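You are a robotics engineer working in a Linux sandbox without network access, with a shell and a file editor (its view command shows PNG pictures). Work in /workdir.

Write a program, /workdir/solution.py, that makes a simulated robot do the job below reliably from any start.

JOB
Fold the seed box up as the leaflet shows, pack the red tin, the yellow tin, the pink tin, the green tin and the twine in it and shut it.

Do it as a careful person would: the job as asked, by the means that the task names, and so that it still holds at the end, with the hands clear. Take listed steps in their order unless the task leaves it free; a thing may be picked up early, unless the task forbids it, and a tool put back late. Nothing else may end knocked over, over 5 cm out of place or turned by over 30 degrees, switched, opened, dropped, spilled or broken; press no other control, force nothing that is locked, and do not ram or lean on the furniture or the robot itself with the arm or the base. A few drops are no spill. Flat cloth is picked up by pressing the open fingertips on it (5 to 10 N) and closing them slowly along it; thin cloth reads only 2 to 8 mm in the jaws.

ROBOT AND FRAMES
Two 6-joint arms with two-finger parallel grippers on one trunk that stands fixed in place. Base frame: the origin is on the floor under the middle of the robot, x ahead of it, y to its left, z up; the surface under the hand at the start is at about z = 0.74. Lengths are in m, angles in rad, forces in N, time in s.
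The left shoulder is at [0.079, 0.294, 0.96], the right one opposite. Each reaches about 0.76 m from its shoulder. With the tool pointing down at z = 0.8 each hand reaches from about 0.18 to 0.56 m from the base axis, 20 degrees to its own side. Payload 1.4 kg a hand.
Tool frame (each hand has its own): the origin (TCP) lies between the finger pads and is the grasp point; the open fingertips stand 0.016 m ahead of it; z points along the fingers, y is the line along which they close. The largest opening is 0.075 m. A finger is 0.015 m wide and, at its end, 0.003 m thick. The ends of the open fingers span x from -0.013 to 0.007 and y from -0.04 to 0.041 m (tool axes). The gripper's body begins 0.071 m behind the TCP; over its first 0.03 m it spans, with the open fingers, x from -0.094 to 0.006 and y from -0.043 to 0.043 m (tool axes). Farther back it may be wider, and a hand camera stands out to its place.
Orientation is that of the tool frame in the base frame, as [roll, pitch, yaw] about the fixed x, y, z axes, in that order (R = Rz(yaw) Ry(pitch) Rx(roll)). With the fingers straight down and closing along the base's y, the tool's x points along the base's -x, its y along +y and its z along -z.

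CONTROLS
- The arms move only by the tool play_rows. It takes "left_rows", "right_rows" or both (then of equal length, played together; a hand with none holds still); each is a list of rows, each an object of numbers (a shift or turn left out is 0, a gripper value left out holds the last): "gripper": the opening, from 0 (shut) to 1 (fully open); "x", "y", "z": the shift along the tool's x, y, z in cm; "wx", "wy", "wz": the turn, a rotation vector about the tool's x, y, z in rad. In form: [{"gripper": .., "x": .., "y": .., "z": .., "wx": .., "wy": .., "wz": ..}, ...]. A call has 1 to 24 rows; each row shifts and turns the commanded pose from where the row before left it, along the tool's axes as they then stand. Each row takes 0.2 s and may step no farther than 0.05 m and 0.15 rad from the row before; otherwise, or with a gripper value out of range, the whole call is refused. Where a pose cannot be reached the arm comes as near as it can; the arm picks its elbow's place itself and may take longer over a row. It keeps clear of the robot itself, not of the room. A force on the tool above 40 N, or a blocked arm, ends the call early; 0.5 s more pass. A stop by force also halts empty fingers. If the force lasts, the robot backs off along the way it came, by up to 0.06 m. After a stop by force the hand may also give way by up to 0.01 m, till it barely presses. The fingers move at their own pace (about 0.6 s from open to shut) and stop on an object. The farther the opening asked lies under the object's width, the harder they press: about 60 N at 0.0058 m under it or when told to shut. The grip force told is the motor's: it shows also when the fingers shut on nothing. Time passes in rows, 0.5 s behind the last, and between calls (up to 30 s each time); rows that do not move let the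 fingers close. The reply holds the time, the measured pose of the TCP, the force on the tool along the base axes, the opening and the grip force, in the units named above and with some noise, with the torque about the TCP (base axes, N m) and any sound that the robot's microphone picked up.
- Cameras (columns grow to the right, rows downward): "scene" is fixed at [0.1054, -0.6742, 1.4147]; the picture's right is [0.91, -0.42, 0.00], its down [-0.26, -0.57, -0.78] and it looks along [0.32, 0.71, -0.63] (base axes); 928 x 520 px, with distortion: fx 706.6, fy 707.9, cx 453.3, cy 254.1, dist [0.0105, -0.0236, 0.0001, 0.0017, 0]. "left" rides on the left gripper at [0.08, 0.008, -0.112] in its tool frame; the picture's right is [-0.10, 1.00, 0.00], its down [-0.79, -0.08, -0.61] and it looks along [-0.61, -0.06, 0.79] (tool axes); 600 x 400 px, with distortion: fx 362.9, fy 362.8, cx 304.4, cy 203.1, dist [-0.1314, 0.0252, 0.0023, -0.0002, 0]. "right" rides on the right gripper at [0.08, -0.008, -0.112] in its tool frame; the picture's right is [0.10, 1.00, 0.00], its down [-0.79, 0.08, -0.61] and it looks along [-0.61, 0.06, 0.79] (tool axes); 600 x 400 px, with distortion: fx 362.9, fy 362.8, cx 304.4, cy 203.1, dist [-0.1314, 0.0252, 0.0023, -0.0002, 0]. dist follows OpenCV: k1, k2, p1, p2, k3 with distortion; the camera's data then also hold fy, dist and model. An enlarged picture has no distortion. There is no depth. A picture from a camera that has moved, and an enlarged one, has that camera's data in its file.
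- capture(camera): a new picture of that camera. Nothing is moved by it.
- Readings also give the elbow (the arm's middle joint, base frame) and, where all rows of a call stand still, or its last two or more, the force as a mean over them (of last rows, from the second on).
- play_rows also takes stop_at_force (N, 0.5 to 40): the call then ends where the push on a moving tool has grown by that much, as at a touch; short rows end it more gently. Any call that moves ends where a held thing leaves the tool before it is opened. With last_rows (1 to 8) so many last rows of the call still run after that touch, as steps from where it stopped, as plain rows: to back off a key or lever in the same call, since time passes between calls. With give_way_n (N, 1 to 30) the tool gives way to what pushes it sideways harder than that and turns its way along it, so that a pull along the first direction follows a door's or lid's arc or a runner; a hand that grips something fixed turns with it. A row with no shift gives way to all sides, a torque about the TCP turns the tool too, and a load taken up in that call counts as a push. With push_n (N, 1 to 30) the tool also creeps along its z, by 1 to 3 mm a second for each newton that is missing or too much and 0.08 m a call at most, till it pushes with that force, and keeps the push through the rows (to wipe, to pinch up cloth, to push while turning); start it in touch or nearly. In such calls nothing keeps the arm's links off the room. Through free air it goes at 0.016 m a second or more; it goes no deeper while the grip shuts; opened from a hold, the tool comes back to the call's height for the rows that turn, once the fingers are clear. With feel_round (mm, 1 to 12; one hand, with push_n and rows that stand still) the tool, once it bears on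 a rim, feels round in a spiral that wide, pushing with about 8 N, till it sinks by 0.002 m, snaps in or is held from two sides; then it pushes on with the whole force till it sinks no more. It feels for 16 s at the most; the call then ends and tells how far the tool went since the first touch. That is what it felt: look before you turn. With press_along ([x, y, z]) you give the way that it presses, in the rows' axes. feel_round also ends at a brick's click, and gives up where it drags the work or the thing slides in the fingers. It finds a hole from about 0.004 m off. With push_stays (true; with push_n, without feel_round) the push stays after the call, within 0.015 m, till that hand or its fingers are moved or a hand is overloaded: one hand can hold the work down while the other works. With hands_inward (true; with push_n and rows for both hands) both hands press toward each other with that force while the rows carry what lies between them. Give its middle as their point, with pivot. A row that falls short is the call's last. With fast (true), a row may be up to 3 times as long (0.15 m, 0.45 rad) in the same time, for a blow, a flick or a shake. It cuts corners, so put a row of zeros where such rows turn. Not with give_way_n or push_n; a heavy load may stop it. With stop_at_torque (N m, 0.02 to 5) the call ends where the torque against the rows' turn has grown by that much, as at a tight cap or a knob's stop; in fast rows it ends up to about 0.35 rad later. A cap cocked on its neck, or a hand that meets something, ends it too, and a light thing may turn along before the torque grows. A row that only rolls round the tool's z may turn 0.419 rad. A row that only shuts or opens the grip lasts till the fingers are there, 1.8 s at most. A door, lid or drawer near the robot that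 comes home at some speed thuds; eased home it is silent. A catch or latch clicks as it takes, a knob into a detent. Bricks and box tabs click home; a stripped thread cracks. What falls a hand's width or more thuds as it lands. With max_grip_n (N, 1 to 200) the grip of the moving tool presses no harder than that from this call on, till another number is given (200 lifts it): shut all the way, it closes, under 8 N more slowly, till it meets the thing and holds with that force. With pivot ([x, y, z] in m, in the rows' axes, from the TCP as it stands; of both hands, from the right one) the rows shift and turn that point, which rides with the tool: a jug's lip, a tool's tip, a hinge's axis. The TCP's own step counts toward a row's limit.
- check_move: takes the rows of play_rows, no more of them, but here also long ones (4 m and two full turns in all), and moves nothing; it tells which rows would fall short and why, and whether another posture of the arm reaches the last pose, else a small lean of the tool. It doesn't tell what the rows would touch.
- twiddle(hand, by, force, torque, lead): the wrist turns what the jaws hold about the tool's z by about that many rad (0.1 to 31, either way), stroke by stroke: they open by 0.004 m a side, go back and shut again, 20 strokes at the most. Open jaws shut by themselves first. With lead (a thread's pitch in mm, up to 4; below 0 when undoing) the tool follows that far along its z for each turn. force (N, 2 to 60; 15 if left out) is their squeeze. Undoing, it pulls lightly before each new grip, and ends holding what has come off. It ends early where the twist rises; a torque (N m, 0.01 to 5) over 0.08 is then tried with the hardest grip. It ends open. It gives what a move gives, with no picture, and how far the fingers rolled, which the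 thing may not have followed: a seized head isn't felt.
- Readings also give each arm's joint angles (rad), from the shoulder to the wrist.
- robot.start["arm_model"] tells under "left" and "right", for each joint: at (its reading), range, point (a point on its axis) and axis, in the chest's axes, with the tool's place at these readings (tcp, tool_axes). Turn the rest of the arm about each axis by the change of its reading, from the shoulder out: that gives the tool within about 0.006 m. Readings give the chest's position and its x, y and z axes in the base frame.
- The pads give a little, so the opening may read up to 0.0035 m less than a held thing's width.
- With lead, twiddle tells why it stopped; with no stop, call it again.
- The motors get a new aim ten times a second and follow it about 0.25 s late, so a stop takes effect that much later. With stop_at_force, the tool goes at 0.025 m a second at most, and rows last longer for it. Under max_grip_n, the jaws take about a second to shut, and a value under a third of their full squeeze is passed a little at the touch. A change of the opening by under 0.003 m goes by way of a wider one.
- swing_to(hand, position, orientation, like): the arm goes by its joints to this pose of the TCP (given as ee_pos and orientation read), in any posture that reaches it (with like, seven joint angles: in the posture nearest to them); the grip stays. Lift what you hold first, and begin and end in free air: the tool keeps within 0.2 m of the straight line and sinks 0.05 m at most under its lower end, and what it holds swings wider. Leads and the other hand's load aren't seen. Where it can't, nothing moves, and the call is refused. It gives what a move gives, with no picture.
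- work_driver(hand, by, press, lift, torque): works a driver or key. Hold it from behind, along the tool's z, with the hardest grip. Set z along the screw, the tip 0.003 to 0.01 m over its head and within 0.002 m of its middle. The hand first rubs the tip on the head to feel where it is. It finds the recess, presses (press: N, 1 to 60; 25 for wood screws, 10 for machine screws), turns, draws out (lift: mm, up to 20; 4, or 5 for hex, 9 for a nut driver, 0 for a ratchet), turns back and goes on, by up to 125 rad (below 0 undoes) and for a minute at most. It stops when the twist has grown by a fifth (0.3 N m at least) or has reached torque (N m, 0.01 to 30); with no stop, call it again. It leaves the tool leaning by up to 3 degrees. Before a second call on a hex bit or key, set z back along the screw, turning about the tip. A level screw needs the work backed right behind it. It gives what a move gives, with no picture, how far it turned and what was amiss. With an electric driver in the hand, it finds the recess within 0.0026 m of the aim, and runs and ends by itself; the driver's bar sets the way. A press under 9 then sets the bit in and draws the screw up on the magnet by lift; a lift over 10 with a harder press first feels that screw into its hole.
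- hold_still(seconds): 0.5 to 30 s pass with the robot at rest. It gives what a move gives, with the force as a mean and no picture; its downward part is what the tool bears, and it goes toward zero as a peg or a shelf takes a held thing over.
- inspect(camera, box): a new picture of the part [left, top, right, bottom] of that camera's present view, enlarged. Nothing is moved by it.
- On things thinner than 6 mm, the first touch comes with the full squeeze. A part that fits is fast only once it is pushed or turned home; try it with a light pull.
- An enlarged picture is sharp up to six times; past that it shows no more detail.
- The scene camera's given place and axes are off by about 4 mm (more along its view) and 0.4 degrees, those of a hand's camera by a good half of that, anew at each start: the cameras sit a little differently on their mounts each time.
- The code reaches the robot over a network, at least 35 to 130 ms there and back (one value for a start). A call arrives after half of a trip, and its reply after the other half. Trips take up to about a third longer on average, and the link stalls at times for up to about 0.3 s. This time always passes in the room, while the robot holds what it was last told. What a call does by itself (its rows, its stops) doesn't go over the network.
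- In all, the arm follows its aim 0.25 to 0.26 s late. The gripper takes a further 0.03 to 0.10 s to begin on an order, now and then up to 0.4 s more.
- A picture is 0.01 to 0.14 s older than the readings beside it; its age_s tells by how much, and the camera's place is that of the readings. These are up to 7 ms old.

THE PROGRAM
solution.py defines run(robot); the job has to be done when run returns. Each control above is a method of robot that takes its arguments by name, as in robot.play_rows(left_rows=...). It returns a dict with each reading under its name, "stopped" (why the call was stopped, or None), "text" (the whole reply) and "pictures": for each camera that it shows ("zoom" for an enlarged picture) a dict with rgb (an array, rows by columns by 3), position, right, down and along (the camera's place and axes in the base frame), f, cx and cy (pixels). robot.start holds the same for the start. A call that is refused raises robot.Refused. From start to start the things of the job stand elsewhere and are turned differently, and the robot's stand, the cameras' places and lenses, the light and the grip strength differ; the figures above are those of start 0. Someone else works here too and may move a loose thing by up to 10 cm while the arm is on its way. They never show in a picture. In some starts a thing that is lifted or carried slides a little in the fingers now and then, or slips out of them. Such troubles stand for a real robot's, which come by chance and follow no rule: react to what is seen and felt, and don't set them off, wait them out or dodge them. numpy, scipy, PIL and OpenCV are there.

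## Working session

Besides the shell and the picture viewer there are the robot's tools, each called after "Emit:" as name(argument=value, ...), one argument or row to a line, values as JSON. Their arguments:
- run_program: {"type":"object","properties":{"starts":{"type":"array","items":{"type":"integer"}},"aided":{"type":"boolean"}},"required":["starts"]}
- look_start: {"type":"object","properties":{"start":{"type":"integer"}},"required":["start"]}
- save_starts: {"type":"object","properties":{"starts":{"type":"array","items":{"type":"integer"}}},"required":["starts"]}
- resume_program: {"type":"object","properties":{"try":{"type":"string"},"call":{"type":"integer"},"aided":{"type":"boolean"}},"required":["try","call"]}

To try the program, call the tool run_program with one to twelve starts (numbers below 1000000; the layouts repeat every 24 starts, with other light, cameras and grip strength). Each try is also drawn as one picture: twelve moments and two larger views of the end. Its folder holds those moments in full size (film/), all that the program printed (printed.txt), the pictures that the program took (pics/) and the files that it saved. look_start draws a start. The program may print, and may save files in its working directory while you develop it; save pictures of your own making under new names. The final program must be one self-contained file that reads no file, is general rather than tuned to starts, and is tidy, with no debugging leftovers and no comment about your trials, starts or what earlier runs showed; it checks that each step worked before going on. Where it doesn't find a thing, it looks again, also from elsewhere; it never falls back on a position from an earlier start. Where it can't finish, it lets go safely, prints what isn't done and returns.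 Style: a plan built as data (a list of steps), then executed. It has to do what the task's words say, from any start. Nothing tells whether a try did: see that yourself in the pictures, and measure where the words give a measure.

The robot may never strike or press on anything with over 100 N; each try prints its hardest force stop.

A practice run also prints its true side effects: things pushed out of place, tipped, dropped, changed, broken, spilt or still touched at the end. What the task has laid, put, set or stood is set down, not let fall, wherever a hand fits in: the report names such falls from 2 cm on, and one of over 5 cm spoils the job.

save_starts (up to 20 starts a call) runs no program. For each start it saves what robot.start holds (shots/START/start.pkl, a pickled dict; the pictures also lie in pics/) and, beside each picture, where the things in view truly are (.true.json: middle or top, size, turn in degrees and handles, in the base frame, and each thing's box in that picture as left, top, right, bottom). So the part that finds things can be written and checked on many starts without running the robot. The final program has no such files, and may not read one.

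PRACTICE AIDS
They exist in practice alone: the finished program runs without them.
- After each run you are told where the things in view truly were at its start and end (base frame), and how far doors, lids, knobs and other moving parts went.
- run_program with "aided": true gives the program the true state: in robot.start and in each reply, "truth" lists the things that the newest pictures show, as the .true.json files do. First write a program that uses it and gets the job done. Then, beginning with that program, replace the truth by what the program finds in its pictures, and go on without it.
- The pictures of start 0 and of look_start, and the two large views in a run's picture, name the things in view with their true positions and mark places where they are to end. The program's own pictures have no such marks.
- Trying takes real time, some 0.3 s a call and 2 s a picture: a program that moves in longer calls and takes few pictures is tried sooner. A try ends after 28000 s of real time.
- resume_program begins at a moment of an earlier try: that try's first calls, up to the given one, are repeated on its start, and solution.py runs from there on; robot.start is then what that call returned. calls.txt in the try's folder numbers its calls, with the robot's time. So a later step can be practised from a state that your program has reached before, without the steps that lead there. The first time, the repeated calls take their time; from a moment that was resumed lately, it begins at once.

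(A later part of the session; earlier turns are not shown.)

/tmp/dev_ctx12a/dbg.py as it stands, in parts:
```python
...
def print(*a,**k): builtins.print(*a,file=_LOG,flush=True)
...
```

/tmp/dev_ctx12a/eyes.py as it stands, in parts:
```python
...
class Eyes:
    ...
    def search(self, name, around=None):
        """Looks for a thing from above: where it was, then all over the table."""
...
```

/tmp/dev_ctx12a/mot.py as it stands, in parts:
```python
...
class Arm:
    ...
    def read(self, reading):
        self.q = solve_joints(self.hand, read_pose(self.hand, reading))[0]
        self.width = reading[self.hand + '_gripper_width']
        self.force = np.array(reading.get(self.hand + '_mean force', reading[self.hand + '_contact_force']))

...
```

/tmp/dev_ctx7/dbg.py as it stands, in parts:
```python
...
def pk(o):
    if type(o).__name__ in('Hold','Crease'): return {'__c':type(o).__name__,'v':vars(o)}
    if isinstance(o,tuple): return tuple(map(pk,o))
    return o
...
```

```bash
cd /workdir && for r in 063 064; do for s in 35 25 28 31; do echo "## $r $s"; sed -n '/== 13/,/== 14/p' runs/${r}_start$s/log.txt | grep -E "back=|lid=" | cut -c1-120 | sed -E 's/ (red|pink|green|yellow|twine) .*//' | tail -8; done; done
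```

```text
## 063 35
[1335] R -23 -231 163 e 2 1 -2 w35.2/1 n 0 1 1 | flap=26 back=24 lid=23
[1340] R -24 -299 129 e 1 1 -2 w74.7/0 n 0 0 1 | back=5 flap=16
look v113 err 2 2 1 | box 373 86 1 lid=5
[1364] R -24 -167 200 e 1 2 5 w35.7/1 n 0 0 -2 | flap=22 back=41 inner=90 lid=27
[1369] R -26 -256 54 e -1 -1 2 w1.9/54 n 0 0 -3 | box 373 84 2 flap=111 back=2 lid=9
[1374] R -24 -256 104 e 1 0 6 w2.6/54 n 0 0 -3 | flap=66 back=14 lid=12
[1376] R -24 -256 162 e 0 0 4 w49.6/0 n 0 0 -2 | box 373 83 2 back=9 flap=62
look v115 err 1 2 0 | lid=10
## 063 25
[879] R -24 -277 122 e 1 -2 -5 w74.7/0 n -1 3 1 | flap=3 back=13 lid=22
[881] R -22 -229 161 e 3 14 -5 w56.3/0 n -1 0 3 | back=0
[902] R -25 -318 18 e 0 0 -3 w75.0/0 n -1 0 2 | box 367 251 0 lid=6
[906] R -24 -162 192 e 1 1 -4 w35.7/0 n -1 0 1 | flap=3 back=12 lid=67
look v83 err 0 2 -0 | box 375 325 -1 flap=1 lid=25 back=-1
## 063 28
[1172] R -22 -257 133 e 3 7 -1 w69.1/1 n -1 1 1 | flap=3 back=12 lid=32
[1174] R -23 -222 170 e 2 6 -0 w49.7/1 n -1 0 1 | back=17
[1179] R -20 -297 139 e 5 1 -0 w75.0/0 n -1 0 1 | back=1 flap=1
[1197] R -23 -315 30 e 2 2 -2 w75.0/0 n -1 -1 2 | lid=12
[1201] R -23 -150 197 e 2 3 -5 w34.7/0 n -1 0 1 | flap=2 back=24
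[1203] R -23 -147 198 e 2 6 -6 w2.1/56 n -1 0 3 | back=21 lid=61
[1207] R -23 -254 49 e 2 1 -3 w2.1/56 n -1 0 -1 | flap=110 back=0 lid=6
[1212] R -22 -261 97 e 3 -5 -2 w2.1/56 n -1 1 1 | box 373 243 0 flap=67 back=4 lid=19
## 063 31
## 064 35
[1063] R -1 -233 166 e -1 4 2 w55.4/0 n 0 1 -1 | back=1
look v90 err 0 1 0 inner:94/91 | box 370 89 1 lid=7
[1086] R 1 -322 10 e 1 -1 2 w73.2/0 n 0 0 -1 | back=0
[1090] R 1 -208 169 e 1 -4 -1 w39.4/1 n 0 2 1 | flap=4 back=18 lid=45
[1093] R 2 -196 178 e 2 -1 -0 w1.9/58 n 0 1 0 | flap=2 back=17 lid=49
[1096] R 0 -256 43 e 0 3 -4 w1.9/58 n 0 0 -1 | box 370 88 1 flap=115 back=0 lid=5
[1101] R 2 -260 92 e 2 -4 -0 w1.9/58 n 0 1 0 | flap=70 back=4 lid=18
look v92 err -0 1 0 inner:95/91 | box 370 87 1 lid=16
## 064 25
[934] R -1 -263 132 e -1 3 0 w68.8/1 n 0 2 -1 | flap=3 back=13 lid=29
[936] R 1 -224 173 e 1 7 5 w49.4/0 n 0 0 -1 | back=0
look v84 err 2 -0 1 inner:99/91 | lid=9
[963] R 1 -321 10 e 1 0 2 w74.7/0 n 0 0 -1 | box 366 256 3 flap=1 lid=8
[967] R 0 -203 166 e 0 0 -4 w36.4/1 n 0 1 1 | box 366 255 3 flap=3 back=15 lid=50
[969] R 1 -190 176 e 1 3 -3 w1.9/58 n -1 -1 2 | flap=1 lid=53
[973] R 0 -256 41 e 0 2 -6 w1.9/58 n 0 0 -0 | flap=114 back=0 lid=5
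[978] R 1 -259 90 e 1 -2 -2 w1.9/58 n 0 0 1 | flap=69 back=2 lid=20
## 064 28
[1136] R -21 -262 132 e 4 0 1 w49.6/1 n -1 1 0 | flap=24 back=18 lid=17
[1137] R -21 -227 171 e 4 1 4 w34.8/0 n 0 1 -1 | back=29
[1143] R -23 -300 138 e 2 -1 4 w74.6/0 n 0 0 -2 | box 369 241 0 back=7 flap=16
look v95 err -0 1 -0 NW:107/103 | lid=4
[1174] R -22 -197 181 e 3 -7 7 w34.5/0 n 0 2 -3 | flap=24 back=29 lid=32
[1180] R -20 -256 48 e 5 3 1 w1.7/56 n -1 -1 -3 | box 369 239 0 flap=112 back=0 lid=7
[1185] R -22 -260 96 e 3 -4 4 w1.7/56 n 0 1 -2 | flap=68 back=8 lid=15
[1187] R -16 -259 157 e 3 -3 4 w50.0/0 n 0 1 -1 | back=6 flap=63
## 064 31
[1019] R 3 -305 129 e 3 -2 1 w74.6/0 n 0 0 -1 | back=6 flap=13
look v86 err 1 1 -0 inner:103/91 | lid=4
[1050] R 3 -197 177 e 3 -2 3 w35.4/0 n -1 1 -1 | flap=19 back=35 lid=26
[1053] R 1 -192 180 e 1 1 1 w2.1/58 n 0 1 0 | flap=7 lid=28
[1056] R 2 -258 45 e 2 0 -2 w2.1/58 n 0 0 -1 | box 381 84 0 flap=111 back=1 lid=8
[1061] R 4 -258 92 e 4 -2 0 w2.1/58 n -1 1 -0 | flap=68 back=12 lid=12
[1063] R 3 -256 153 e 2 0 1 w49.6/0 n 0 0 -0 | back=8 flap=63
look v88 err 1 1 0 inner:103/91 | box 381 83 0 lid=10
```

```bash
cd /workdir && for r in 063 064; do for s in 35 25 28 31; do echo -n "## $r $s: "; sed -n '/== 4/,/== 19/p' runs/${r}_start$s/log.txt | grep -oE "^== [0-9]+|(FBE|NBE|FS|NS)=[-0-9]+" | tr '\n' ' ' | cut -c1-420; echo; done; done; for s in 28 31; do F="== 19" N=22 A=1 dev/lg 064 $s | grep -E "^##|\] R" | head -9 | cut -c1-110 | sed -E 's/ (red|pink|green|yellow|twine) .*//'; done
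```

```text
## 063 35: == 4 FS=78 FS=88 FS=76 == 5 NS=82 NS=76 == 6 FBE=2 FBE=11 FBE=152 FS=88 FBE=90 FS=77 == 7 NBE=9 NBE=152 NS=80 NBE=90 NS=77 == 8 FS=89 FS=90 FS=77 NBE=89 NS=75 FS=75 == 9 NS=76 FS=76 NS=78 FS=78 NS=79 FS=79 NS=81 FS=81 NS=84 FS=84 NS=87 FS=87 NS=88 FS=89 FBE=89 == 10 == 11 == 12 == 13 == 14 == 15 == 16 == 17 == 18 == 19 

## 063 25: == 4 FS=81 FS=78 == 5 NS=80 NS=77 == 6 FBE=8 FBE=152 FS=81 FBE=90 FS=78 == 7 NBE=0 NBE=9 NBE=152 NS=81 NBE=90 NS=77 == 8 FS=76 == 9 FS=78 NS=78 FS=79 NS=80 FS=80 NS=82 FS=82 NS=86 FS=86 NS=88 FS=88 NBE=89 NS=89 FS=89 == 10 == 11 == 12 == 13 FBE=88 

## 063 28: == 4 FS=82 FS=80 == 5 == 6 FBE=8 FBE=152 FS=82 FBE=90 FS=80 == 7 NBE=-8 NS=71 NBE=4 NS=75 NBE=152 NS=80 NBE=90 NBE=89 == 8 FBE=89 FS=81 FS=80 == 9 NS=82 FS=82 NS=83 FS=83 NS=86 FS=86 NS=88 FS=88 NS=89 FS=89 == 10 == 11 == 12 == 13 == 14 == 15 == 16 == 17 == 18 == 19 

## 063 31: == 4 FS=82 FS=71 == 5 == 6 FBE=-2 FS=68 FS=64 FS=58 FS=89 FS=72 FBE=-1 FBE=7 FBE=152 FS=80 FBE=90 FS=72 == 7 NBE=3 NBE=151 NS=83 NBE=90 NS=81 == 8 == 9 NS=80 FS=74 FS=76 NS=79 FS=77 FS=79 NS=80 FS=80 NS=82 FS=82 NS=84 FS=83 NS=81 FS=72 FS=73 FS=75 NS=80 FS=76 FS=78 FS=79 FS=81 NS=81 NS=82 FS=82 NS=84 FS=83 NS=81 FS=72 FS=90 FS=72 NBE=88 FS=73 NS=80 FS=74 FS=76 FS=78 FS=79 FS=80 NS=81 FS=82 NS=83 FS=83 NS=85 NS=81 FS=

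## 064 35: == 4 FS=81 == 5 == 6 FBE=10 FBE=150 FS=87 FBE=89 FS=86 FBE=88 FS=83 == 7 NBE=9 NBE=152 NS=88 NBE=90 NS=82 == 8 == 9 NS=85 NS=88 NS=82 NBE=89 FS=89 FS=88 FS=83 NS=84 FS=84 NS=89 NS=88 NS=89 FS=89 == 10 == 11 == 12 == 13 == 14 == 15 == 16 == 17 == 18 == 19 

## 064 25: == 4 FS=83 == 5 NS=82 == 6 FBE=4 FBE=150 FS=81 FBE=90 FBE=88 == 7 NBE=4 NBE=151 NS=83 NBE=90 == 8 FS=83 == 9 NS=88 NBE=89 NS=89 FS=89 == 10 == 11 == 12 == 13 == 14 == 15 == 16 == 17 == 18 == 19 

## 064 28: == 4 FS=82 == 5 == 6 FBE=10 FBE=152 FS=88 FBE=90 FS=84 == 7 NBE=6 NBE=151 FBE=89 NBE=90 == 8 NBE=89 == 9 NS=87 NS=88 FS=88 NS=83 FS=84 FS=91 FS=84 NS=86 FS=86 NS=90 FS=90 NS=88 FS=88 NS=89 FS=89 == 10 == 11 == 12 NBE=88 == 13 FBE=88 == 14 == 15 == 16 == 17 == 18 == 19 

## 064 31: == 4 FS=82 FS=90 FS=80 == 5 == 6 FBE=11 FBE=151 FS=87 FBE=89 FS=81 == 7 NBE=5 NBE=152 NBE=90 == 8 NBE=89 == 9 FS=82 NS=86 FS=86 NS=88 FS=88 NS=89 FS=89 == 10 == 11 == 12 == 13 == 14 == 15 == 16 == 17 == 18 == 19 

## 28
[1387] R -2 -112 137 e -2 -4 -6 w0.1/43 n 0 0 1 | lid=50 FFE=91
[1388] R -3 -121 116 e -3 0 -6 w30.6/0 n 0 0 1 | lid=45
[1390] R -2 -126 90 e -2 -2 -2 w47.9/0 n 0 1 1 | lid=40 back=40
[1391] R -1 -123 63 e -1 -1 -1 w47.9/0 n 0 1 0 | lid=38
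[1392] R -1 -109 64 e -1 -3 -2 w51.6/0 n 0 2 0 | back=52
[1393] R -1 -88 72 e -1 1 1 w56.0/0 n 0 2 0 | back=70 lid=36
[1394] R -1 -71 73 e -1 1 -3 w56.0/0 n 0 0 1 | back=84 lid=34 FBE=89 NBE=89
[1396] R -2 -58 85 e -2 2 -2 w61.9/0 n 0 -1 2 | box 369 238 0 back=88 lid=32
## 31
[1287] R -2 -114 140 e -2 -5 -2 w0.0/46 n 0 2 -0 | box 382 82 0 lid=37
[1289] R -2 -123 120 e -2 -1 -3 w30.1/0 n 0 1 0 | lid=30 inner=92 FFE=90
[1290] R -2 -125 91 e -2 -1 -1 w48.0/0 n 0 1 -0 | lid=27 back=49
[1292] R -2 -123 66 e -2 -1 1 w48.0/0 n 1 2 -1 | lid=24 back=47
[1293] R -3 -108 62 e -3 -2 -3 w51.7/0 n 1 3 -0 | back=58
[1295] R -3 -89 67 e -3 0 -3 w55.6/0 n 0 2 0 | back=75 lid=23
[1296] R -3 -73 71 e -3 -1 -5 w55.6/0 n 0 1 1 | front=90 back=88 lid=22
[1297] R -3 -62 84 e -3 -2 -4 w61.9/0 n 0 2 1 | back=90 lid=26
```

```bash
cd /workdir && cat > /tmp/bl.py <<'E'
import re,glob,sys
for d in sorted(glob.glob('/workdir/runs/06[2-9]_start*')+glob.glob('/workdir/runs/07*_start*')):
    if len(sys.argv)>1 and not any(a in d for a in sys.argv[1:]): continue
    L=open(d+'/log.txt').read().split('\n'); st=None; cur={'back':0,'lid':0,'flap':0}; pk={'back':0,'lid':0}; out=''; n=0; grab=''
    for l in L:
        if l.startswith('=='):
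            st=int(l.split()[1])
            if st==14: out+=f" peaks b{pk['back']} l{pk['lid']} grab {grab} rest b{cur['back']} l{cur['lid']} f{cur['flap']} |"
        for k,v in re.findall(r'\b(back|lid|flap)=(-?\d+)',l): cur[k]=int(v)
        if st==13:
            for k in pk: pk[k]=max(pk[k],cur[k])
            m=re.search(r'\] [RL] (\S+) (\S+) (\S+) .* w(3\d)\.',l)
            if m and int(m[3])>150: grab=f"({m[2]},{m[3]}) b{cur['back']} l{cur['lid']} f{cur['flap']}"
        if st==19 and '] R' in l:
            n+=1
            if n in(1,3,5,7):
                m=re.search(r'n (\S+) (\S+) (\S+)',l); out+=f" b{cur['back']} l{cur['lid']} n{m[2]},{m[3]};"
    print(d[-11:].replace('start',''),out, 'DONE' if 'DONE' in L[-2] else '')
E
python3 /tmp/bl.py
```

```text
/062_0  peaks b31 l45 grab (-165,198) b31 l45 f3 rest b6 l17 f63 | b6 l49 n2,0; b37 l44 n3,-1; b50 l42 n6,-2; b82 l37 n4,-2; DONE
/062_1  peaks b36 l31 grab (-162,201) b36 l9 f3 rest b8 l16 f60 | b8 l41 n2,-1; b43 l34 n3,-2; b53 l33 n4,-1; b82 l31 n3,-1; DONE
062_10  peaks b38 l36 grab (-177,198) b35 l36 f3 rest b7 l13 f63 | b7 l49 n1,1; b42 l40 n1,0; b56 l37 n3,-0; b87 l34 n3,-0; DONE
062_11  peaks b40 l28 grab (-184,192) b40 l28 f3 rest b8 l10 f63 | b8 l30 n1,1; b51 l22 n0,1; b60 l16 n1,1; b90 l17 n2,1; 
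/062_2  peaks b36 l33 grab (-180,195) b36 l33 f3 rest b7 l13 f63 | b7 l36 n3,-1; b47 l28 n3,-1; b59 l24 n5,-2; b88 l24 n4,-2; 
/062_3  peaks b37 l33 grab (-183,195) b36 l33 f3 rest b7 l14 f63 | b7 l36 n2,-1; b49 l27 n3,-2; b60 l24 n4,-1; b88 l24 n4,-1; DONE
/062_4  peaks b31 l35 grab (-163,201) b31 l10 f3 rest b6 l16 f62 | b6 l47 n1,-0; b38 l42 n2,-1; b53 l37 n3,-1; b84 l34 n2,-1; 
/062_5  peaks b32 l41 grab (-179,193) b32 l39 f3 rest b8 l17 f63 | b8 l41 n1,-0; b47 l34 n0,0; b60 l32 n2,-0; b89 l29 n1,0; DONE
/062_6  peaks b25 l22 grab (-169,195) b25 l6 f3 rest b5 l18 f64 | b5 l54 n2,-0; b32 l51 n3,-1; b50 l45 n5,-1; b82 l41 n3,-1; DONE
/062_7  peaks b31 l42 grab (-173,195) b31 l42 f3 rest b7 l17 f63 | b7 l48 n2,1; b37 l42 n4,-1; b50 l39 n5,-1; b82 l36 n4,-1; DONE
/062_8  peaks b38 l33 grab (-177,192) b38 l31 f4 rest b7 l12 f63 | b7 l35 n1,0; b46 l26 n2,-1; b57 l21 n4,-1; b87 l21 n2,-0; DONE
/062_9  
063_24  peaks b35 l41 grab (-167,197) b35 l39 f3 rest b7 l16 f63 | b7 l42 n1,1; b45 l35 n0,0; b55 l31 n2,0; b85 l30 n1,0; DONE
063_25  
063_26  peaks b41 l29 grab (-176,192) b41 l24 f24 rest b9 l11 f63 | b9 l28 n1,0; b54 l20 n0,-0; b60 l17 n2,-1; b89 l17 n2,0; DONE
063_27  
063_28  peaks b24 l61 grab (-150,197) b24 l12 f2 rest b4 l19 f62 | b4 l64 n1,-1; b4 l26 n1,-1; b0 l22 n8,-4; b3 l28 n-2,1; 
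063_29  peaks b43 l28 grab (-170,195) b43 l26 f15 rest b10 l10 f62 | b10 l28 n1,-0; b54 l20 n1,-1; b61 l18 n3,-1; b90 l18 n2,-0; DONE
063_30  peaks b34 l42 grab (-162,196) b34 l42 f3 rest b7 l17 f64 | b7 l49 n1,0; b38 l42 n4,-2; b51 l40 n5,-1; b83 l34 n4,-1; DONE
063_31  
063_32  peaks b43 l25 grab (-173,199) b41 l25 f22 rest b11 l8 f62 | b11 l24 n1,0; b55 l17 n2,-1; b63 l15 n3,-1; b90 l17 n2,-0; DONE
063_33  peaks b27 l47 grab (-177,193) b27 l45 f3 rest b6 l18 f64 | b6 l52 n1,0; b34 l49 n1,0; b46 l47 n3,-1; b78 l42 n2,-1; 
063_34  peaks b44 l23 grab (-175,192) b44 l22 f23 rest b11 l8 f64 | b11 l44 n1,0; b42 l39 n2,-0; b54 l37 n4,-1; b84 l34 n3,-1; DONE
063_35  peaks b41 l27 grab (-167,200) b41 l27 f22 rest b9 l10 f62 | b9 l28 n2,-0; b53 l20 n2,-1; b61 l18 n3,-0; b88 l18 n3,-0; DONE
064_25  peaks b15 l53 grab (-203,166) b15 l50 f3 rest b2 l20 f64 | b1 l81 n2,-1; b7 l88 n2,-2; b8 l101 n5,-3; b20 l113 n8,-2; DONE
064_27  peaks b0 l0 grab (-187,165) b0 l0 f0 rest b0 l0 f0 | b0 l0 n1,-1; b0 l0 n1,-1; b0 l0 n4,-4; b0 l0 n2,-2; 
064_28  peaks b29 l32 grab (-197,181) b29 l32 f24 rest b6 l15 f63 | b6 l50 n0,1; b40 l40 n1,1; b52 l38 n2,0; b84 l34 n0,1; DONE
064_31  peaks b35 l28 grab (-197,177) b35 l26 f19 rest b8 l10 f63 | b8 l37 n2,-0; b49 l27 n1,-0; b58 l24 n3,-0; b88 l22 n1,1; DONE
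064_33  
064_35  peaks b18 l49 grab (-208,169) b18 l45 f4 rest b4 l16 f64 | b4 l76 n1,0; b10 l81 n1,-1; b8 l58 n1,-1; b11 l70 n1,0; 
```

```bash
cd /workdir && grep -n -E "^place|^arrange|^==|TROUBLE" runs/064_start27/log.txt | sed -n 1,42p | cut -c1-120 | tr '\n' ';'; echo; sed -n '/the flap does not stay up/,/== 14/p' runs/064_start27/log.txt | cut -c1-150
```

```text
1:== 0 find the flat box and the goods;5:== 1 far side up;6:arrange 0.0116 ['left', 25, 1, 0] [40, -100];54:== 2 slide the box to where its walls can be folded;55:place [360.  30.] 0.0 room 11 gain 32.8;66:== 3 near side up;67:arrange -0.0031 ['right', -25, 1, 0] [20, 100];104:== 4 far front ear in;105:arrange 0.0196 ('left', -1, 0, 82) [0, -250];119:== 5 near front ear in;120:arrange 0.0199 ('left', -1, 0, 82) [60, -250];134:== 6 far back ear in;135:arrange 0.0153 ('right', 1, 0, 90) [-60, 160];149:== 7 near back ear in;150:arrange 0.0176 ('right', 1, 0, 82) [60, 160];164:== 8 front wall up;165:arrange 0.0077 ['left', -15, 1, 0] [0, -50];226:== 9 inner wall rolled over the ears;227:arrange 0.0141 ['left', -55, 1, 0] [0, -50];248:== 10 near wing up;249:arrange 0.0078 ['right', -230, -1, -15] [-10, -165];281:== 11 slide the box to where its lid can be folded;282:place [375.  40.] -3.0 room 15 gain 1.9;284:== 12 far wing up;285:arrange -0.0005 ['right', -230, 1, 0] [-20, -145];329:== 13 lid flap up;330:arrange 0.0098 ['right', -25, -1, 15] [-30, -50];409:TROUBLE [<1956 in flap>] the flap does not stay up | ;413:place [375.  40.] -3.0 room 15 gain 2.1;414:arrange 0.0182 ['right', 0, -1, 0] [-30, -50];430:== 14 pack the red tin;447:== 15 pack the yellow tin;464:== 16 pack the pink tin;481:== 17 pack the green tin;498:== 18 pack the twine;515:== 19 lid over and flap tucked in;516:TROUBLE [<2082 in shut>, <1575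 in arrange>] the hands cannot get at the box where it lies | ;520:place [375.  40.] -3.0 room 15 gain 3.2;521:TROUBLE [<2082 in shut>, <1575 in arrange>] the hands cannot get at the box where it lies | ;525:place [385.  50.] -6.0 room 14 gain 9.5;535:TROUBLE [<2082 in shut>, <1575 in arrange>] the hands cannot get at the box where it lies | ;540:place [380.  40.] -3.0 room 10 gain 1.6;
TROUBLE [<1956 in flap>] the flap does not stay up | 
  view 0  share 0.90 score 158 lead 4 doubt 3.0 {'back': 0, 'lid': 3, 'flap': 26}
  view 1  share 0.90 score 229 lead 13 doubt 2.1 {'back': 2, 'lid': 0, 'flap': 37}
look v98 err 1 -1 -0 flap:37/0 | 
place [375.  40.] -3.0 room 15 gain 2.1
arrange 0.0182 ['right', 0, -1, 0] [-30, -50]
  view 0  share 0.77 score 49 lead 159 doubt 2.9 {}
  view 1  share 0.87 score 260 lead 260 doubt 1.8 {}
look v100 err 3 1 0 | 
[1259] L -29 -49 -3 e 1 1 -5 w0.1/40 n 0 -4 -18 | 
[1264] R 1 -315 8 e 1 0 -1 w75.0/0 n 0 0 1 | 
[1266] R 1 -301 7 e 1 6 -1 w75.0/0 n 0 1 1 | 
[1269] R 4 -187 165 e 4 5 -4 w34.9/0 n 0 0 2 | 
[1271] R 3 -196 173 e 3 5 -0 w0.3/40 n 0 -1 1 | box 368 32 2
[1274] R 2 -256 38 e 2 3 -9 w0.3/40 n 0 0 2 | 
[1279] R 3 -255 90 e 3 1 -2 w0.3/40 n 0 0 1 | 
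[1281] R 4 -255 150 e 4 2 -3 w50.0/0 n 0 0 1 | 
  view 0  share 0.86 score 98 lead 0 doubt 4.6 {'back': 0, 'lid': 1, 'flap': 92}
  view 1  share 0.85 score 217 lead 13 doubt 2.4 {'back': -1, 'lid': 4, 'flap': 90}
look v102 err 1 0 0 | 
-- call 648 t 1308 cpu 142
== 14 pack the red tin
```

```bash
cd /workdir && F="== 8" N=70 A=1 dev/lg 064 33 | grep -v "  view" | cut -c1-130
```

```text
## 33
== 8 front wall up
arrange 0.004 ['left', -15, 1, 0] [0, -50]
look v53 err 1 0 -0 | 
[510] R -2 -53 0 e -2 -3 -1 w0.1/40 n 1 4 -15 | box 389 233 -4
[514] L -12 195 1 e 3 2 2 w75.0/0 n 0 0 -1 | 
[516] L -13 182 -4 e 2 -2 -2 w75.0/0 n 0 -6 -3 | 
[517] L -12 145 -4 e 3 -1 -4 w75.0/0 n -1 -6 -13 | 
level -0.5
[519] L -12 148 -4 e 3 0 -4 w70.1/9 n -1 -6 -13 | 
[520] L -12 113 -2 e 3 0 -4 w70.0/8 n -1 -6 -14 | top=1
[521] L -13 112 -2 e 2 -1 -4 w69.5/14 n -1 -6 -13 | inner=4 top=4
[523] L -14 100 -4 e 1 -14 -5 w53.3/0 n 0 -3 -11 | top=0 inner=0 FFE=95
[524] L -18 98 -7 e -3 -32 -8 w31.9/0 n 1 2 -13 | FFE=104
[526] L -18 111 -1 e -3 -18 -3 w32.6/2 n 0 4 -5 | FFE=89
[528] L -12 197 46 e 3 1 1 w74.3/0 n 0 0 -0 | 
look v55 err -2 1 -1 | 
[541] L -12 194 1 e 3 1 3 w74.3/0 n 0 0 -1 | box 389 234 -4
[543] L -13 182 -4 e 2 -2 -2 w75.3/3 n 0 -6 -3 | 
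[545] L -13 147 55 e 2 -15 -1 w60.4/0 n 0 0 -1 | 
[546] L -14 137 75 e 1 -10 2 w44.8/0 n 0 0 -1 | 
[548] L -13 123 90 e 2 0 1 w34.8/0 n 0 0 -1 | 
[553] L -13 180 88 e 2 0 3 w74.2/0 n 0 0 -1 | 
look v57 err -2 0 -0 | 
[567] L -12 194 2 e 3 1 3 w74.2/0 n 0 0 -2 | 
[569] L -13 182 -3 e 2 -2 -2 w74.7/3 n 0 -6 -3 | 
[570] L -12 146 -4 e 3 -1 -4 w74.7/2 n -1 -6 -14 | 
level -0.2
[571] L -13 147 -4 e 2 -1 -4 w72.3/3 n 0 -6 -14 | 
[572] L -13 111 -2 e 2 0 -4 w71.8/8 n 0 -6 -13 | 
[573] L -13 110 -2 e 2 -1 -3 w71.7/14 n 0 -6 -14 | inner=4 top=4
[576] L -14 95 -6 e 1 -16 -7 w41.4/0 n -1 -2 -9 | top=0 inner=-0 FFE=91
[577] L -18 106 -5 e -3 -35 -7 w23.8/0 n 1 3 -14 | FFE=94
[578] L -17 123 -1 e -2 -18 -3 w24.4/1 n 0 4 -5 | FFE=89
[580] L -13 196 47 e 2 0 2 w75.1/0 n 0 0 -1 | 
look v59 err -1 0 -1 | 
[592] L -13 194 1 e 2 1 2 w75.1/0 n 0 0 -1 | box 389 235 -4
[594] L -15 183 -3 e 0 -1 -2 w74.8/1 n 0 -6 -3 | 
[596] L -11 147 56 e 4 -15 -0 w61.1/0 n 0 0 -1 | 
[597] L -13 138 74 e 2 -9 2 w44.6/0 n 0 0 -1 | 
[599] L -13 123 91 e 2 0 2 w34.6/0 n 0 0 -1 | 
[604] L -13 180 88 e 2 1 2 w73.5/0 n 0 0 -1 | 
look v61 err -1 -0 -1 inner:-3/0 | 
[617] L -13 194 -0 e 2 1 1 w73.5/0 n 0 0 -1 | 
[619] L -15 183 -4 e 0 -1 -2 w74.2/3 n 0 -6 -3 | 
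[620] L -14 146 -4 e 1 0 -4 w73.8/2 n 0 -6 -14 | 
level 0.1
[621] L -14 146 -4 e 1 -2 -4 w73.3/6 n 0 -6 -14 | 
[622] L -14 110 -2 e 1 0 -4 w73.3/9 n 0 -6 -14 | inner=1 top=2
[624] L -15 109 -2 e 0 -1 -4 w73.1/14 n 0 -6 -13 | inner=4 top=4
[626] L -16 113 -3 e -1 3 -5 w60.1/3 n 0 -6 -10 | inner=14 top=17 FFE=84
[628] L -22 96 -11 e -7 -27 -13 w19.0/0 n 1 0 -9 | box 389 235 -5 top=1 inner=-1 FFE=90
[630] L -21 118 -1 e -7 -5 -3 w18.6/0 n 1 1 -5 | FFE=86
[631] L -13 196 45 e 2 0 0 w75.0/0 n 0 0 -0 | 
look v63 err -1 0 0 | 
[645] L -11 194 1 e 4 1 2 w75.0/0 n 0 0 -1 | 
[647] L -15 182 -4 e 0 -2 -2 w75.1/2 n 0 -6 -3 | 
[649] L -13 146 55 e 2 -15 -1 w59.9/0 n 0 0 -0 | 
[650] L -14 137 73 e 1 -10 1 w44.4/0 n 0 0 -0 | 
[652] L -14 122 89 e 1 -1 0 w35.7/0 n 0 0 -0 | 
```

```bash
cd /workdir && cat > /tmp/fl.py <<'E'
import re,glob,sys
step=int(sys.argv[1]); names={8:('front','top','inner'),13:('back','lid','flap'),1:('FS',),3:('NS',),10:('NW',),12:('FW',)}[step]
for d in sorted(glob.glob('/workdir/runs/0[6-9][0-9]_start*')):
    if not any(a in d for a in sys.argv[2:]): continue
    L=open(d+'/log.txt').read().split('\n'); st=None; cur=dict.fromkeys(names,0); out=''; k=None
    for l in L:
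        if l.startswith('=='): st=int(l.split()[1])
        for n,v in re.findall(r'\b('+'|'.join(names)+r')=(-?\d+)',l): cur[n]=int(v)
        if st!=step: continue
        if l.startswith('arrange'): out+=' '+re.sub(r"[' ]",'',l[l.index('['):l.index(']')+1])
        if l.startswith('level'): k=0; continue
        m=re.search(r'\] [RL] (\S+) (\S+) (\S+) .* w(\S+)/(\d+) n \S+ (\S+) (\S+)',l)
        if m and k is not None and float(m[4])<76:
            if k==0: out+='\n     '
            k+=1
            if k>=2 and float(m[3])<30: out+=f" {float(m[4]):.0f}/{m[5]}:{sum(cur.values())}"
            if float(m[3])>=30: out+=f" ->{sum(cur.values())}"; k=None
    print(d[-11:].replace('start',''),out.replace('\n     ',' |'))
E
python3 /tmp/fl.py 8 062 063 064
```

```text
/062_0  [left,-15,1,0]
/062_1  [left,0,1,0] [left,-15,1,0]
062_10  [left,0,1,0]
062_11  [left,0,1,15] [left,15,1,15]
/062_2  [left,0,1,15]
/062_3  [left,0,1,15] [left,0,1,15]
/062_4  [left,0,1,0] [left,0,1,0] [left,0,1,0]
/062_5  [left,0,1,0]
/062_6  [left,-15,1,0]
/062_7  [left,15,1,15]
/062_8  [left,0,1,0]
/062_9 
063_24  [left,-15,1,0] | 73/7:3 69/9:8 61/4:30 61/0:0 ->0 | 63/9:8 63/8:12 56/5:33 56/0:1 ->4
063_25  [left,0,1,0] | 69/11:1 68/10:7 65/8:31 66/0:1 ->1 | 69/6:1 68/10:7 64/9:30 64/0:1 ->1
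063_26  [left,0,1,15] | 71/7:4 70/12:9 66/8:33 65/0:4 ->4
063_27 
063_28  [left,0,1,0] | 63/14:1 63/14:5 45/0:1 44/0:1 ->1 | 66/12:1 66/10:6 62/9:30 62/0:0 ->0 | 65/11:2 64/10:7 63/10:30 65/0:0 ->0 | 66/12:3 66/10:7 62/9:30 62/0:0 ->0 [left,0,1,0] | 66/11:2 65/10:7 63/8:29 63/0:1 ->3
063_29  [left,0,1,0] | 68/8:1 67/15:7 61/8:30 61/0:0 ->0
063_30  [left,-15,1,0] | 67/6:3 67/9:8 61/3:29 62/0:0 ->0 | 70/10:3 70/8:8 67/8:32 68/0:0 ->0 | 67/13:4 67/11:9 49/10:29 49/0:1 ->1
063_31  [left,0,1,15] | 66/7:0 65/11:5 64/9:27 65/0:-1 ->-1 | 62/10:-1 62/10:5 60/9:26 60/0:-1 ->-1 | 65/13:3 65/11:8 63/9:30 64/0:0 ->0 | 66/5:0 66/10:6 64/8:28 66/0:0 ->0 [left,0,1,15] | 66/12:1 66/12:7 64/8:30 63/0:0 ->0 | 65/11:2 65/10:6 62/9:29 61/0:0 ->0 | 64/10:0 64/10:6 59/8:28 59/0:1 ->1
063_32  [left,0,1,0] | 68/9:1 67/11:7 64/8:30 63/0:1 ->1
063_33  [left,-15,1,0] | 69/8:3 68/14:8 54/7:28 53/0:0 ->0 | 65/9:4 64/10:8 58/8:28 58/0:0 ->0 | 66/12:4 66/10:8 50/8:27 51/0:0 ->0 | 74/9:3 74/13:8 58/4:29 57/0:0 ->0 [left,-15,1,0] | 70/8:3 69/10:9 58/6:31 58/0:1 ->1
063_34  [left,0,1,0] | 70/9:4 70/13:9 60/6:31 64/0:3 ->3
063_35  [left,0,1,15] | 68/11:2 67/9:8 65/8:31 66/0:0 ->0 | | 51/11:2 51/8:5 49/12:23 49/0:0 ->0 | 53/11:0 51/11:3 51/10:23 50/0:0 ->0 | 53/11:0 51/11:5 51/9:23 50/0:1 ->1 [left,15,1,15] | 70/10:2 70/10:7 67/9:31 71/0:0 ->0 | 61/7:4 60/11:10 58/8:30 58/0:1 ->1
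064_25  [left,0,1,0] [left,-15,1,0] | 69/7:0 67/8:7 60/6:28 50/8:38 50/0:6 ->6
064_27  [left,-15,1,0] | 71/8:3 70/8:8 50/0:0 32/0:0 32/0:0 ->0 | 68/10:3 67/9:8 52/6:28 50/8:39 50/0:8 ->8
064_28  [left,0,1,0] | 66/6:1 65/11:8 57/7:28 50/10:36 50/0:5 ->5
064_31  [left,0,1,15] | 71/6:1 69/11:8 64/6:31 58/6:43 57/0:10 ->10
064_33  [left,-15,1,0] | 70/8:1 70/14:8 53/0:0 32/0:0 33/2:0 ->0 | 72/8:0 72/14:8 41/0:0 24/0:0 24/1:0 ->0 | 73/9:3 73/14:8 60/3:31 19/0:0 19/0:0 ->0 | 69/9:1 69/9:7 51/0:0 32/0:0 32/2:0 ->0 [left,-15,1,15] | 71/7:1 70/10:8 58/5:30 50/14:37 50/0:0 ->0 | 66/7:3 66/12:9 57/7:30 51/10:39 51/0:0 ->0 | 66/9:2 65/10:8 51/8:27 46/11:37 45/0:0 ->0 | 66/8:1 66/11:7 60/9:30 51/14:39 53/0:0 ->0 [left,-15,1,0] | 70/8:2 69/12:8 50/0:0 32/0:0 32/1:0 ->0 | 71/8:2 70/13:8 54/0:0 29/0:0 29/1:0 ->0 | 71/7:3 71/14:9 42/0:0 21/0:0 21/2:0 ->0 | 74/8:2 74/13:7 57/0:0 35/0:0 35/1:0 ->0 [left,-15,1,0] [left,-15,1,0] | 67/7:2 67/13:7 52/0:0 34/0:0 34/1:0 ->0 | 73/6:3 73/14:9 54/0:0 28/0:0 28/1:0 ->0 | 70/9:2 70/12:8 57/0:0 35/0:0 35/2:0 ->0 | 71/8:2 70/14:8 45/0:0 23/0:0 23/2:0 ->0 [left,15,1,15] | 71/10:3 71/9:9 55/7:31 50/11:39 51/0:0 ->0 | 71/9:3 70/11:9 60/9:32 49/9:40 49/0:0 ->0 | 70/10:4 69/14:9 55/6:30 50/12:40 51/0:0 ->0 | 71/9:3 70/10:8 60/5:31 51/5:39 51/0:0 ->0
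064_35  [left,-15,1,0] | 68/11:3 68/10:8 64/3:31 48/0:1 48/1:1 ->1 | 67/10:8 67/9:14 50/10:34 45/12:43 44/0:9 ->12
```

```bash
cd /workdir && cat dev/d1.py dev/sub.py; cat dev/track.py
```

```text
def run(robot): dev_run(robot,PLAN)
def sub(f,*pairs):
    f='/workdir/dev/'+f; s=open(f).read()
    for a,b in zip(pairs[::2],pairs[1::2]):
        assert a in s,(f,a); s=s.replace(a,b)
    open(f,'w').write(s)
def swap(f,start,end,new):
    f='/workdir/dev/'+f; s=open(f).read(); i=s.index(start); j=len(s) if end is None else s.index(end,i+1)
    open(f,'w').write(s[:i]+new+s[j:])
NAMES = list(PANELS)
# CARRIES[i, k]: turning crease i moves panel k.
CARRIES = np.eye(len(NAMES), dtype=bool)
for _k, (_parent, *_) in enumerate(PANELS.values()):
    if _parent:
        CARRIES[:, _k] |= CARRIES[:, NAMES.index(_parent)]


def make_rims():
    """Points on the rims of both faces of each panel: panel, crease (0 for a cut edge), place, direction, outward normal."""
    slots = [np.array([(u + 32, v), (u, v)])[::s] / 1000 for u in (-70, 38) for v, s in ((67.7, 1), (72.7, -1))]
    rims = []
    for k, (name, (parent, _, _, outline)) in enumerate(PANELS.items()):
        joined = [n for n, panel in PANELS.items() if panel[0] == name or n == parent]
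        for a, b in list(zip(outline, np.roll(outline, -1, 0))) + [s[::-1] for s in slots if parent is None]:
            count, along = max(1, round(np.linalg.norm(b - a) / 0.008)), unit(b - a)
            out = np.array([along[1], -along[0]]) * (-1 if parent is None and abs(a[1] - 0.07) < 0.003 else 1)
            for place in a + (np.arange(count)[:, None] + 0.5) / count * (b - a):
                beyond = [n for n in joined if beyond_outline(n, place + 0.002 * out) < 0]
                crease = max(k, NAMES.index(beyond[0])) if beyond else 0
                tab = 0.0025 * (name == 'inner' and out[1] > 0.9 and 0.038 < abs(place[0]) < 0.07)
                rims += [(k, crease, *(place + tab * out), face * CARD / 2, *along, 0, *out, 0) for face in (1, -1) if face < 0 or crease in (0, k)]
    rims = np.array(rims)
    return rims[:, 0].astype(int), rims[:, 1].astype(int), rims[:, 2:5], rims[:, 5:8], rims[:, 8:]


RIM_PANEL, RIM_CREASE, RIM_PLACE, RIM_ALONG, RIM_OUT = make_rims()
BEARINGS = 12


def stacked_frames(box, angles):
    """The frames of all panels for each row of fold angles (degrees)."""
    frames = np.tile(box, (len(angles), len(NAMES), 1, 1))
    for k, (parent, point, axis, _) in list(enumerate(PANELS.values()))[1:]:
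        turn = np.tile(np.eye(4), (len(angles), 1, 1))
        turn[:, :3, :3] = Rot.from_rotvec(np.radians(angles[:, k, None]) * axis).as_matrix()
        turn[:, :3, 3] = point - turn[:, :3, :3] @ point
        frames[:, k] = frames[:, NAMES.index(parent)] @ turn
    return frames


def uncovered(view, shapes):
    """Where the picture is free of these sets of balls."""
    free = np.ones(view.size[::-1], np.uint8)
    for centres, radii in shapes:
        local = apply(inverse(view.T), np.array(centres))
        for (x, y), place, r in zip(view.lens(local), local, radii):
            if place[2] > 0.02 + r and np.hypot(*place[:2]) - r < 1.2 * place[2]:
                cv2.circle(free, (int(x), int(y)), int(view.f[0] * (r + 0.001) / place[2] + 2), 0, -1)
    free[:4] = free[-4:] = free[:, :4] = free[:, -4:] = 0
    return free > 0


class Rims:
    """The box's rims as a camera would see them, for each row of fold angles."""

    def __init__(self, view, box, angles, chosen=None, solid=None):
        chosen = np.ones(len(NAMES), bool) if chosen is None else chosen
        index, eye = np.flatnonzero(chosen[RIM_PANEL]), view.T[:3, 3]
        self.panel, crease, face = RIM_PANEL[index], RIM_CREASE[index], np.sign(RIM_PLACE[index, 2])
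        self.frames = stacked_frames(box, angles)
        F, bend = self.frames[:, self.panel, :3], angles[:, crease]
        self.along, out = (np.einsum('hnij,nj->hni', F[..., :3], v[index]) for v in (RIM_ALONG, RIM_OUT))
        corner = (face > 0) * CARD / 2 * np.tan(np.radians(np.clip(bend, 0, 120) / 2))
        self.place = np.einsum('hnij,nj->hni', F[..., :3], RIM_PLACE[index]) + F[..., 3] - corner[..., None] * out
        sight = eye - self.place
        self.range = np.linalg.norm(sight, axis=-1)
        facing = np.sum(F[..., 2] * sight, -1) * face > 0
        shown = facing | (crease == 0) & (np.sum(out * sight, -1) > 0.2 * self.range)
        for k in np.flatnonzero(chosen if solid is None else solid):
            R, origin = self.frames[:, k, :3, :3], self.frames[:, k, None, :3, 3]
            place, way = (self.place - origin) @ R, sight @ R
            share = -place[..., 2] / np.where(way[..., 2] == 0, 1e-9, way[..., 2])
            crosses = (share > 0) & (share < 1) & (np.abs(place[..., 2]) > 0.001) & (self.panel != k) & shown
            shown[crosses] = beyond_outline(NAMES[k], place[crosses] + share[crosses, None] * way[crosses]) > 0.0005
        self.across = np.cross(self.along, sight)
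        squareness = np.linalg.norm(self.across, axis=-1) / self.range
        self.across /= np.maximum(squareness * self.range, 1e-9)[..., None]
        self.pixel = view.project(self.place)
        step = view.project(self.place + 0.001 * self.along) - self.pixel
        self.map = np.round(np.arctan2(step[..., 1], step[..., 0]) / np.pi * BEARINGS).astype(int) % BEARINGS + BEARINGS * ((crease > 0) & (bend < 20))
        self.weight = shown * squareness * np.where((crease > 0) & (face < 0), 0.3, 1) * (sight @ view.T[:3, 2] < -0.5 * self.range)

    def keep(self, view, hidden_too=False):
        """Keeps only what the picture shows of the first row."""
        shown = (self.weight[0] > 0) & (look_up(view.free, self.pixel[0]) | hidden_too)
        for name in ('place', 'along', 'across', 'range', 'pixel', 'map', 'weight'):
            setattr(self, name, getattr(self, name)[0, shown])
        self.panel = self.panel[shown]
        return self

    def slopes(self, view):
        """How many pixels each rim point moves across its line with the box's place and angles, and with the camera's pose."""
        across = self.across * (view.f[0] / self.range)[:, None]
        camera = -np.c_[across @ view.T[:3, :3], np.cross(self.place - view.T[:3, 3], across) @ view.T[:3, :3]]
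        return np.einsum('nki,ni->nk', motions(self.frames[0], self.panel, self.place), across), camera


def motions(frames, panels, places):
    """How points of these panels move with the box's place and with each fold angle."""
    axes = np.array([UP] + [frames[k, :3, :3] @ PANELS[name][2] for k, name in enumerate(NAMES) if k])
    pivots = np.array([apply(frames[k], PANELS[name][1]) for k, name in enumerate(NAMES)])
    turns = np.cross(axes, places[:, None] - pivots) * CARRIES[:, panels].T[..., None]
    return np.concatenate([np.tile(frames[0, :3, :2].T, (len(places), 1, 1)), turns], 1)


def look_up(image, pixels, *first):
    x, y = (np.clip(np.round(pixels[..., k]).astype(int), 0, image.shape[-1 - k] - 1) for k in (0, 1))
    return image[(*first, y, x)]


def edge_maps(view):
    """For each bearing, how much the picture looks like a sharp edge, then how much like a dark line."""
    light, warmth, _ = np.moveaxis(tones(view.rgb), 2, 0)
    x, y = np.meshgrid(*[np.arange(-9, 10.0)] * 2)
    edges, lines = [], []
    for bearing in np.arange(BEARINGS) * np.pi / BEARINGS:
        a, n = x * np.cos(bearing) + y * np.sin(bearing), y * np.cos(bearing) - x * np.sin(bearing)
        fine, broad, line = (np.exp(-0.5 * (a / 3.5) ** 2 - 0.5 * (n / s) ** 2) for s in (0.9, 2.7, 2.0))
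        kernel = fine * n / np.sum(fine * n * n) - broad * n / np.sum(broad * n * n)
        edges.append(np.hypot(cv2.filter2D(light, -1, kernel) / 0.008, cv2.filter2D(warmth, -1, kernel) / 0.008))
        line *= n * n - np.sum(line * n * n) / line.sum()
        lines.append(np.maximum(cv2.filter2D(light, -1, line / np.abs(line).sum()), 0) / 0.012)
    return np.array(edges + lines, np.float32)


def evidence(view):
    """What speaks for or against a rim within a few pixels of each place."""
    maps = [cv2.blur(cv2.dilate(m / (1 + m), np.ones((7, 7))), (7, 7)) for m in view.maps]
    return np.array([(m - 0.5 * cv2.blur(m, (31, 31)) - 0.22) * view.free for m in maps])


Fit = namedtuple('Fit', 'score share box angles')
CAMERA_SPREAD = np.array([0.001] * 3 + [0.004] * 3)


class Tracker:
    """Fits the box's place and fold angles to pictures."""

    def __init__(self, world, unsure):
        self.box, self.expected = world.box, np.array([world.fold[n] for n in NAMES])
        self.angles, self.unsure = self.expected.copy(), [k for k, n in enumerate(NAMES) if n in unsure]
        self.steady = ~CARRIES[self.unsure].any(0)
        self.spread = np.r_[0.03, 0.03, np.radians([10] + [25 if n in unsure else 1.5 for n in NAMES[1:]])]
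        self.goods = {name: apply(world.box, place) for name, place in world.packed.items()}
        self.views, self.open = [], False

    def add(self, view):
        if NAMES.index('lid') in self.unsure:
            self.open |= any(spot(view, name, foot, 0.06) for name, foot in self.goods.items() if 'tin' in name)
        view.free = view.free & uncovered(view, [([foot + 0.011 * UP], [0.024]) for foot in self.goods.values()])
        view.maps = edge_maps(view)
        view.evidence, view.given = evidence(view), view.T
        self.views.append(view)

    def corners(self, box, angles):
        """The panels and places of the corners that matter: the floor's and those of the unsure panels."""
        frames, panels = stacked_frames(box, angles[None])[0], [0] + self.unsure
        places = [apply(frames[k], np.pad(PANELS[NAMES[k]][3], ((0, 0), (0, 1)))) for k in panels]
        return frames, np.repeat(panels, list(map(len, places))), np.concatenate(places)

    def information(self, view):
        rims = Rims(view, self.box, self.angles[None]).keep(view)
        J, C = (slope * rims.weight[:, None] / 3 for slope in rims.slopes(view))
        return J.T @ J - J.T @ C @ np.linalg.solve(C.T @ C + np.diag(CAMERA_SPREAD ** -2), C.T @ J)

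    def doubts(self, outlooks):
        """How far (m) a corner might still be off after one more picture, for each of these outlooks (None: no more)."""
        known = sum(map(self.information, self.views), np.diag(self.spread ** -2))
        M = motions(*self.corners(self.box, self.angles))
        spreads = [np.linalg.inv(known if view is None else known + self.information(view)) for view in outlooks]
        return np.array([np.sqrt(np.einsum('nki,kl,nli->n', M, spread, M, optimize=True).max()) for spread in spreads])

    def search_place(self, box, reach, turn, step, count):
        """The places within reach (m) and turn (rad) of this one where the steady panels fit best."""
        shifts, turns = np.arange(-reach, reach + step / 2, step), np.arange(-turn, turn + 1e-6, step / 0.12)
        grid = np.stack(np.meshgrid(shifts, shifts, indexing='ij'), -1).reshape(-1, 1, 2)
        scores = np.zeros((len(turns), len(grid)))
        for view, (n, angle) in product(self.views, enumerate(turns)):
            rims = Rims(view, moved(box, (0, 0, angle)), self.angles[None], self.steady).keep(view, reach > 0.03)
            scores[n] += look_up(view.evidence, view.project(rims.place + grid @ box[:3, :2].T), rims.map) @ rims.weight
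        scores = scores.reshape(len(turns), len(shifts), -1) - 2 * np.linalg.norm(grid, axis=2).reshape(len(shifts), -1) / reach
        peaks = np.argwhere(scores == ndi.maximum_filter(scores, 5))
        return [moved(box, (shifts[i], shifts[j], turns[n])) for n, i, j in peaks[np.argsort(-scores[tuple(peaks.T)])[:count]]]

    def odds(self, angles, spread):
        """What speaks against fold angles: that they are not the expected ones, or that the lid would hide a tin that shows."""
        shut = angles[..., NAMES.index('back')] + angles[..., NAMES.index('lid')] > 160
        return 0.5 * np.sum(((angles - self.expected) / spread) ** 2, -1) + 500 * shut * self.open

    def score(self, box, angles, chosen, solid):
        total = -self.odds(angles, 25)
        for view in self.views:
            rims = Rims(view, box, angles, chosen, solid)
            total += np.sum(look_up(view.evidence, rims.pixel, rims.map) * rims.weight, 1)
        return total

    def search_angles(self, box):
        """The sets of unsure angles that fit best, and some that are far from those; found crease by crease from the floor outward."""
        found = self.angles[None]
        for n, k in enumerate(self.unsure):
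            solid = ~CARRIES[self.unsure[n + 1:]].any(0)
            values = np.arange(-1, 121, 0.7 if NAMES[k] == 'lid' else 1.5)
            trials = np.repeat(found, len(values), 0)
            trials[:, k] = np.tile(values, len(found))
            ranked, found = trials[np.argsort(-self.score(box, trials, solid & ~self.steady, solid))], []
            for apart in (2,) * 6 + (9,) * 8 if n + 1 < len(self.unsure) else (6, 6, 6, 6, 30):
                others = ranked[cdist(ranked, found, 'chebyshev').min(1) > apart] if found else ranked
                found += list(others[:1])
            found = np.array(found)
        return [self.angles, *found] if self.unsure else found

    def refine(self, box, angles):
        """Draws the rims onto the nearest edges; the fit's share is that of the rims that then lie on an edge."""
        count, offsets = len(self.spread), np.arange(-14, 15) / 2
        prior = np.r_[self.spread, np.tile(CAMERA_SPREAD, len(self.views))] ** -2
        x = np.r_[0, 0, 0, np.radians(angles - self.expected)[1:], np.zeros(6 * len(self.views))]
        for reach in (3, 2.5, 2, 1.5, 1.2, 1.0):
            information, pull, fitting, shown = np.diag(prior), -prior * x, 0, 5
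            for n, view in enumerate(self.views):
                own = slice(count + 6 * n, count + 6 * n + 6)
                view.T = nudged(view.given, x[own])
                rims = Rims(view, moved(box, x[:3]), self.expected[None] + np.degrees(np.r_[0, x[3:count]])).keep(view)
                if len(rims.place):
                    pixels = view.project(rims.place[:, None] + np.outer(rims.range / view.f[0], offsets)[..., None] * rims.across[:, None])
                    strips = ndi.map_coordinates(view.maps, [rims.map[:, None] + 0 * offsets, pixels[..., 1], pixels[..., 0]], order=1)
                    miss, height = nearest_peaks(offsets, strips / (1 + strips), 1.5 * reach)
                    J = np.zeros((len(miss), len(x)))
                    J[:, :count], J[:, own] = rims.slopes(view)
                    weight = rims.weight * np.clip(2 * height - 0.5, 0, 1) / (1 + (miss / reach) ** 2) / 2.0 ** 2
                    information, pull = information + J.T @ (J * weight[:, None]), pull + J.T @ (weight * miss)
                    fitting, shown = fitting + rims.weight @ ((np.abs(miss) < 1.5) & (height > 0.4)), shown + rims.weight.sum()
            x = x + np.linalg.solve(information, pull)
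        box, angles = moved(box, x[:3]), self.expected + np.degrees(np.r_[0, x[3:count]])
        score = fitting - 2.2 * (shown - 5 - fitting) - self.odds(angles, 15)
        for view in self.views:
            view.T = view.given
        return Fit(score, fitting / shown, box, angles)

    def fit(self, wide):
        """The best fit, and by how much its score leads that of any fit that differs from it."""
        if wide:
            places = [self.search_place(box, 0.006, 0.04, 0.0015, 1)[0] for box in self.search_place(self.box, 0.12, 0.45, 0.004, 4)]
        else:
            places = self.search_place(self.box, 0.018, 0.1, 0.0015, 2)
        best, *others = sorted((self.refine(box, angles) for box in places for angles in self.search_angles(box)), key=lambda fit: -fit.score)
        corners = self.corners(best.box, best.angles)[2]
        rivals = [fit.score for fit in others if np.linalg.norm(self.corners(fit.box, fit.angles)[2] - corners, axis=1).max() > 0.005]
        return best, best.score - max(rivals, default=0)
```

```bash
cd /workdir && cat dev/tt.py dev/off.py; cat /tmp/t1.py | head -30
```

```text
exec(open('/workdir/dev/off.py').read())
sys.path.insert(0,'/workdir/dev')
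from dv import montage
def loadv(p):
    d=pickle.load(open(p if p[0]=='/' else '/workdir/runs/'+p+'.pkl','rb')); v=object.__new__(View); vars(v).update(d['view']); v.free=d['view']['free'] if 'free' in d['view'] else uncovered(v,v.hidden); return v,d
def draw(v,box,angles,label=''):
    im=cv2.resize(v.rgb,None,fx=1.3,fy=1.3,interpolation=cv2.INTER_CUBIC); r=Rims(v,box,angles[None]).keep(v)
    for u,m,w in zip((r.pixel+.5)*1.3-.5,r.map,r.weight): cv2.circle(im,(int(u[0]*16),int(u[1]*16)),20,(255,0,0) if m<BEARINGS else (0,0,255),-1,cv2.LINE_AA,4)
    cv2.putText(im,label,(3,18),0,0.6,(0,0,255),2); return im
def truth_of(d):
    W=World(); W.fold.update(d['fold']); W.fold.update(d['true_fold']); W.box=d['true_box'] if d['true_box'] is not None else d['box']; return W
import os,sys,pickle,glob,builtins
os.makedirs('/tmp/f',exist_ok=True); os.chdir('/tmp/f')
exec(compile(open('/workdir/solution.py').read(),'solution.py','exec'),globals())
print=builtins.print
def load(pattern):
    c=pickle.load(open(sorted(glob.glob('/workdir/runs/'+pattern))[-1],'rb'))
    R=type('R',(),dict(start=c['start'],Refused=Exception)); J=Job(R)
    for h in HANDS: vars(J.hands[h]).update(c['arms'][h])
    vars(J.world).update(c['world']); J.world.clutter=np.asarray(J.world.clutter,np.float32); return J
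exec(open('/workdir/dev/tt.py').read())
J=load('063_start28/ck_19_*'); W=J.world
for group in eval(sys.argv[1]):
    t0=time.process_time()
    vs=[loadv(f'063_start28/v{n:03}') for n in group]; d=vs[0][1]
    W.box=d['box']; W.fold=dict(d['fold'])
    T=Tracker(W,['back','lid','flap'])
    for v,_ in vs:
        T.add(v); fit,lead=T.fit(False)
        print(group,{k:round(W.fold[k]) for k in('back','lid','flap')},f'share {fit.share:.2f} score {fit.score:.0f} lead {lead:.0f}',fit.angles[4:7],round(time.process_time()-t0))
    a=np.array([{**W.fold,'back':3,'lid':28,'flap':62}[n] for n in NAMES]); T.expected=a; f=T.refine(fit.box,a); print('   truth',round(f.share,2),round(f.score),f.angles[4:7])
```

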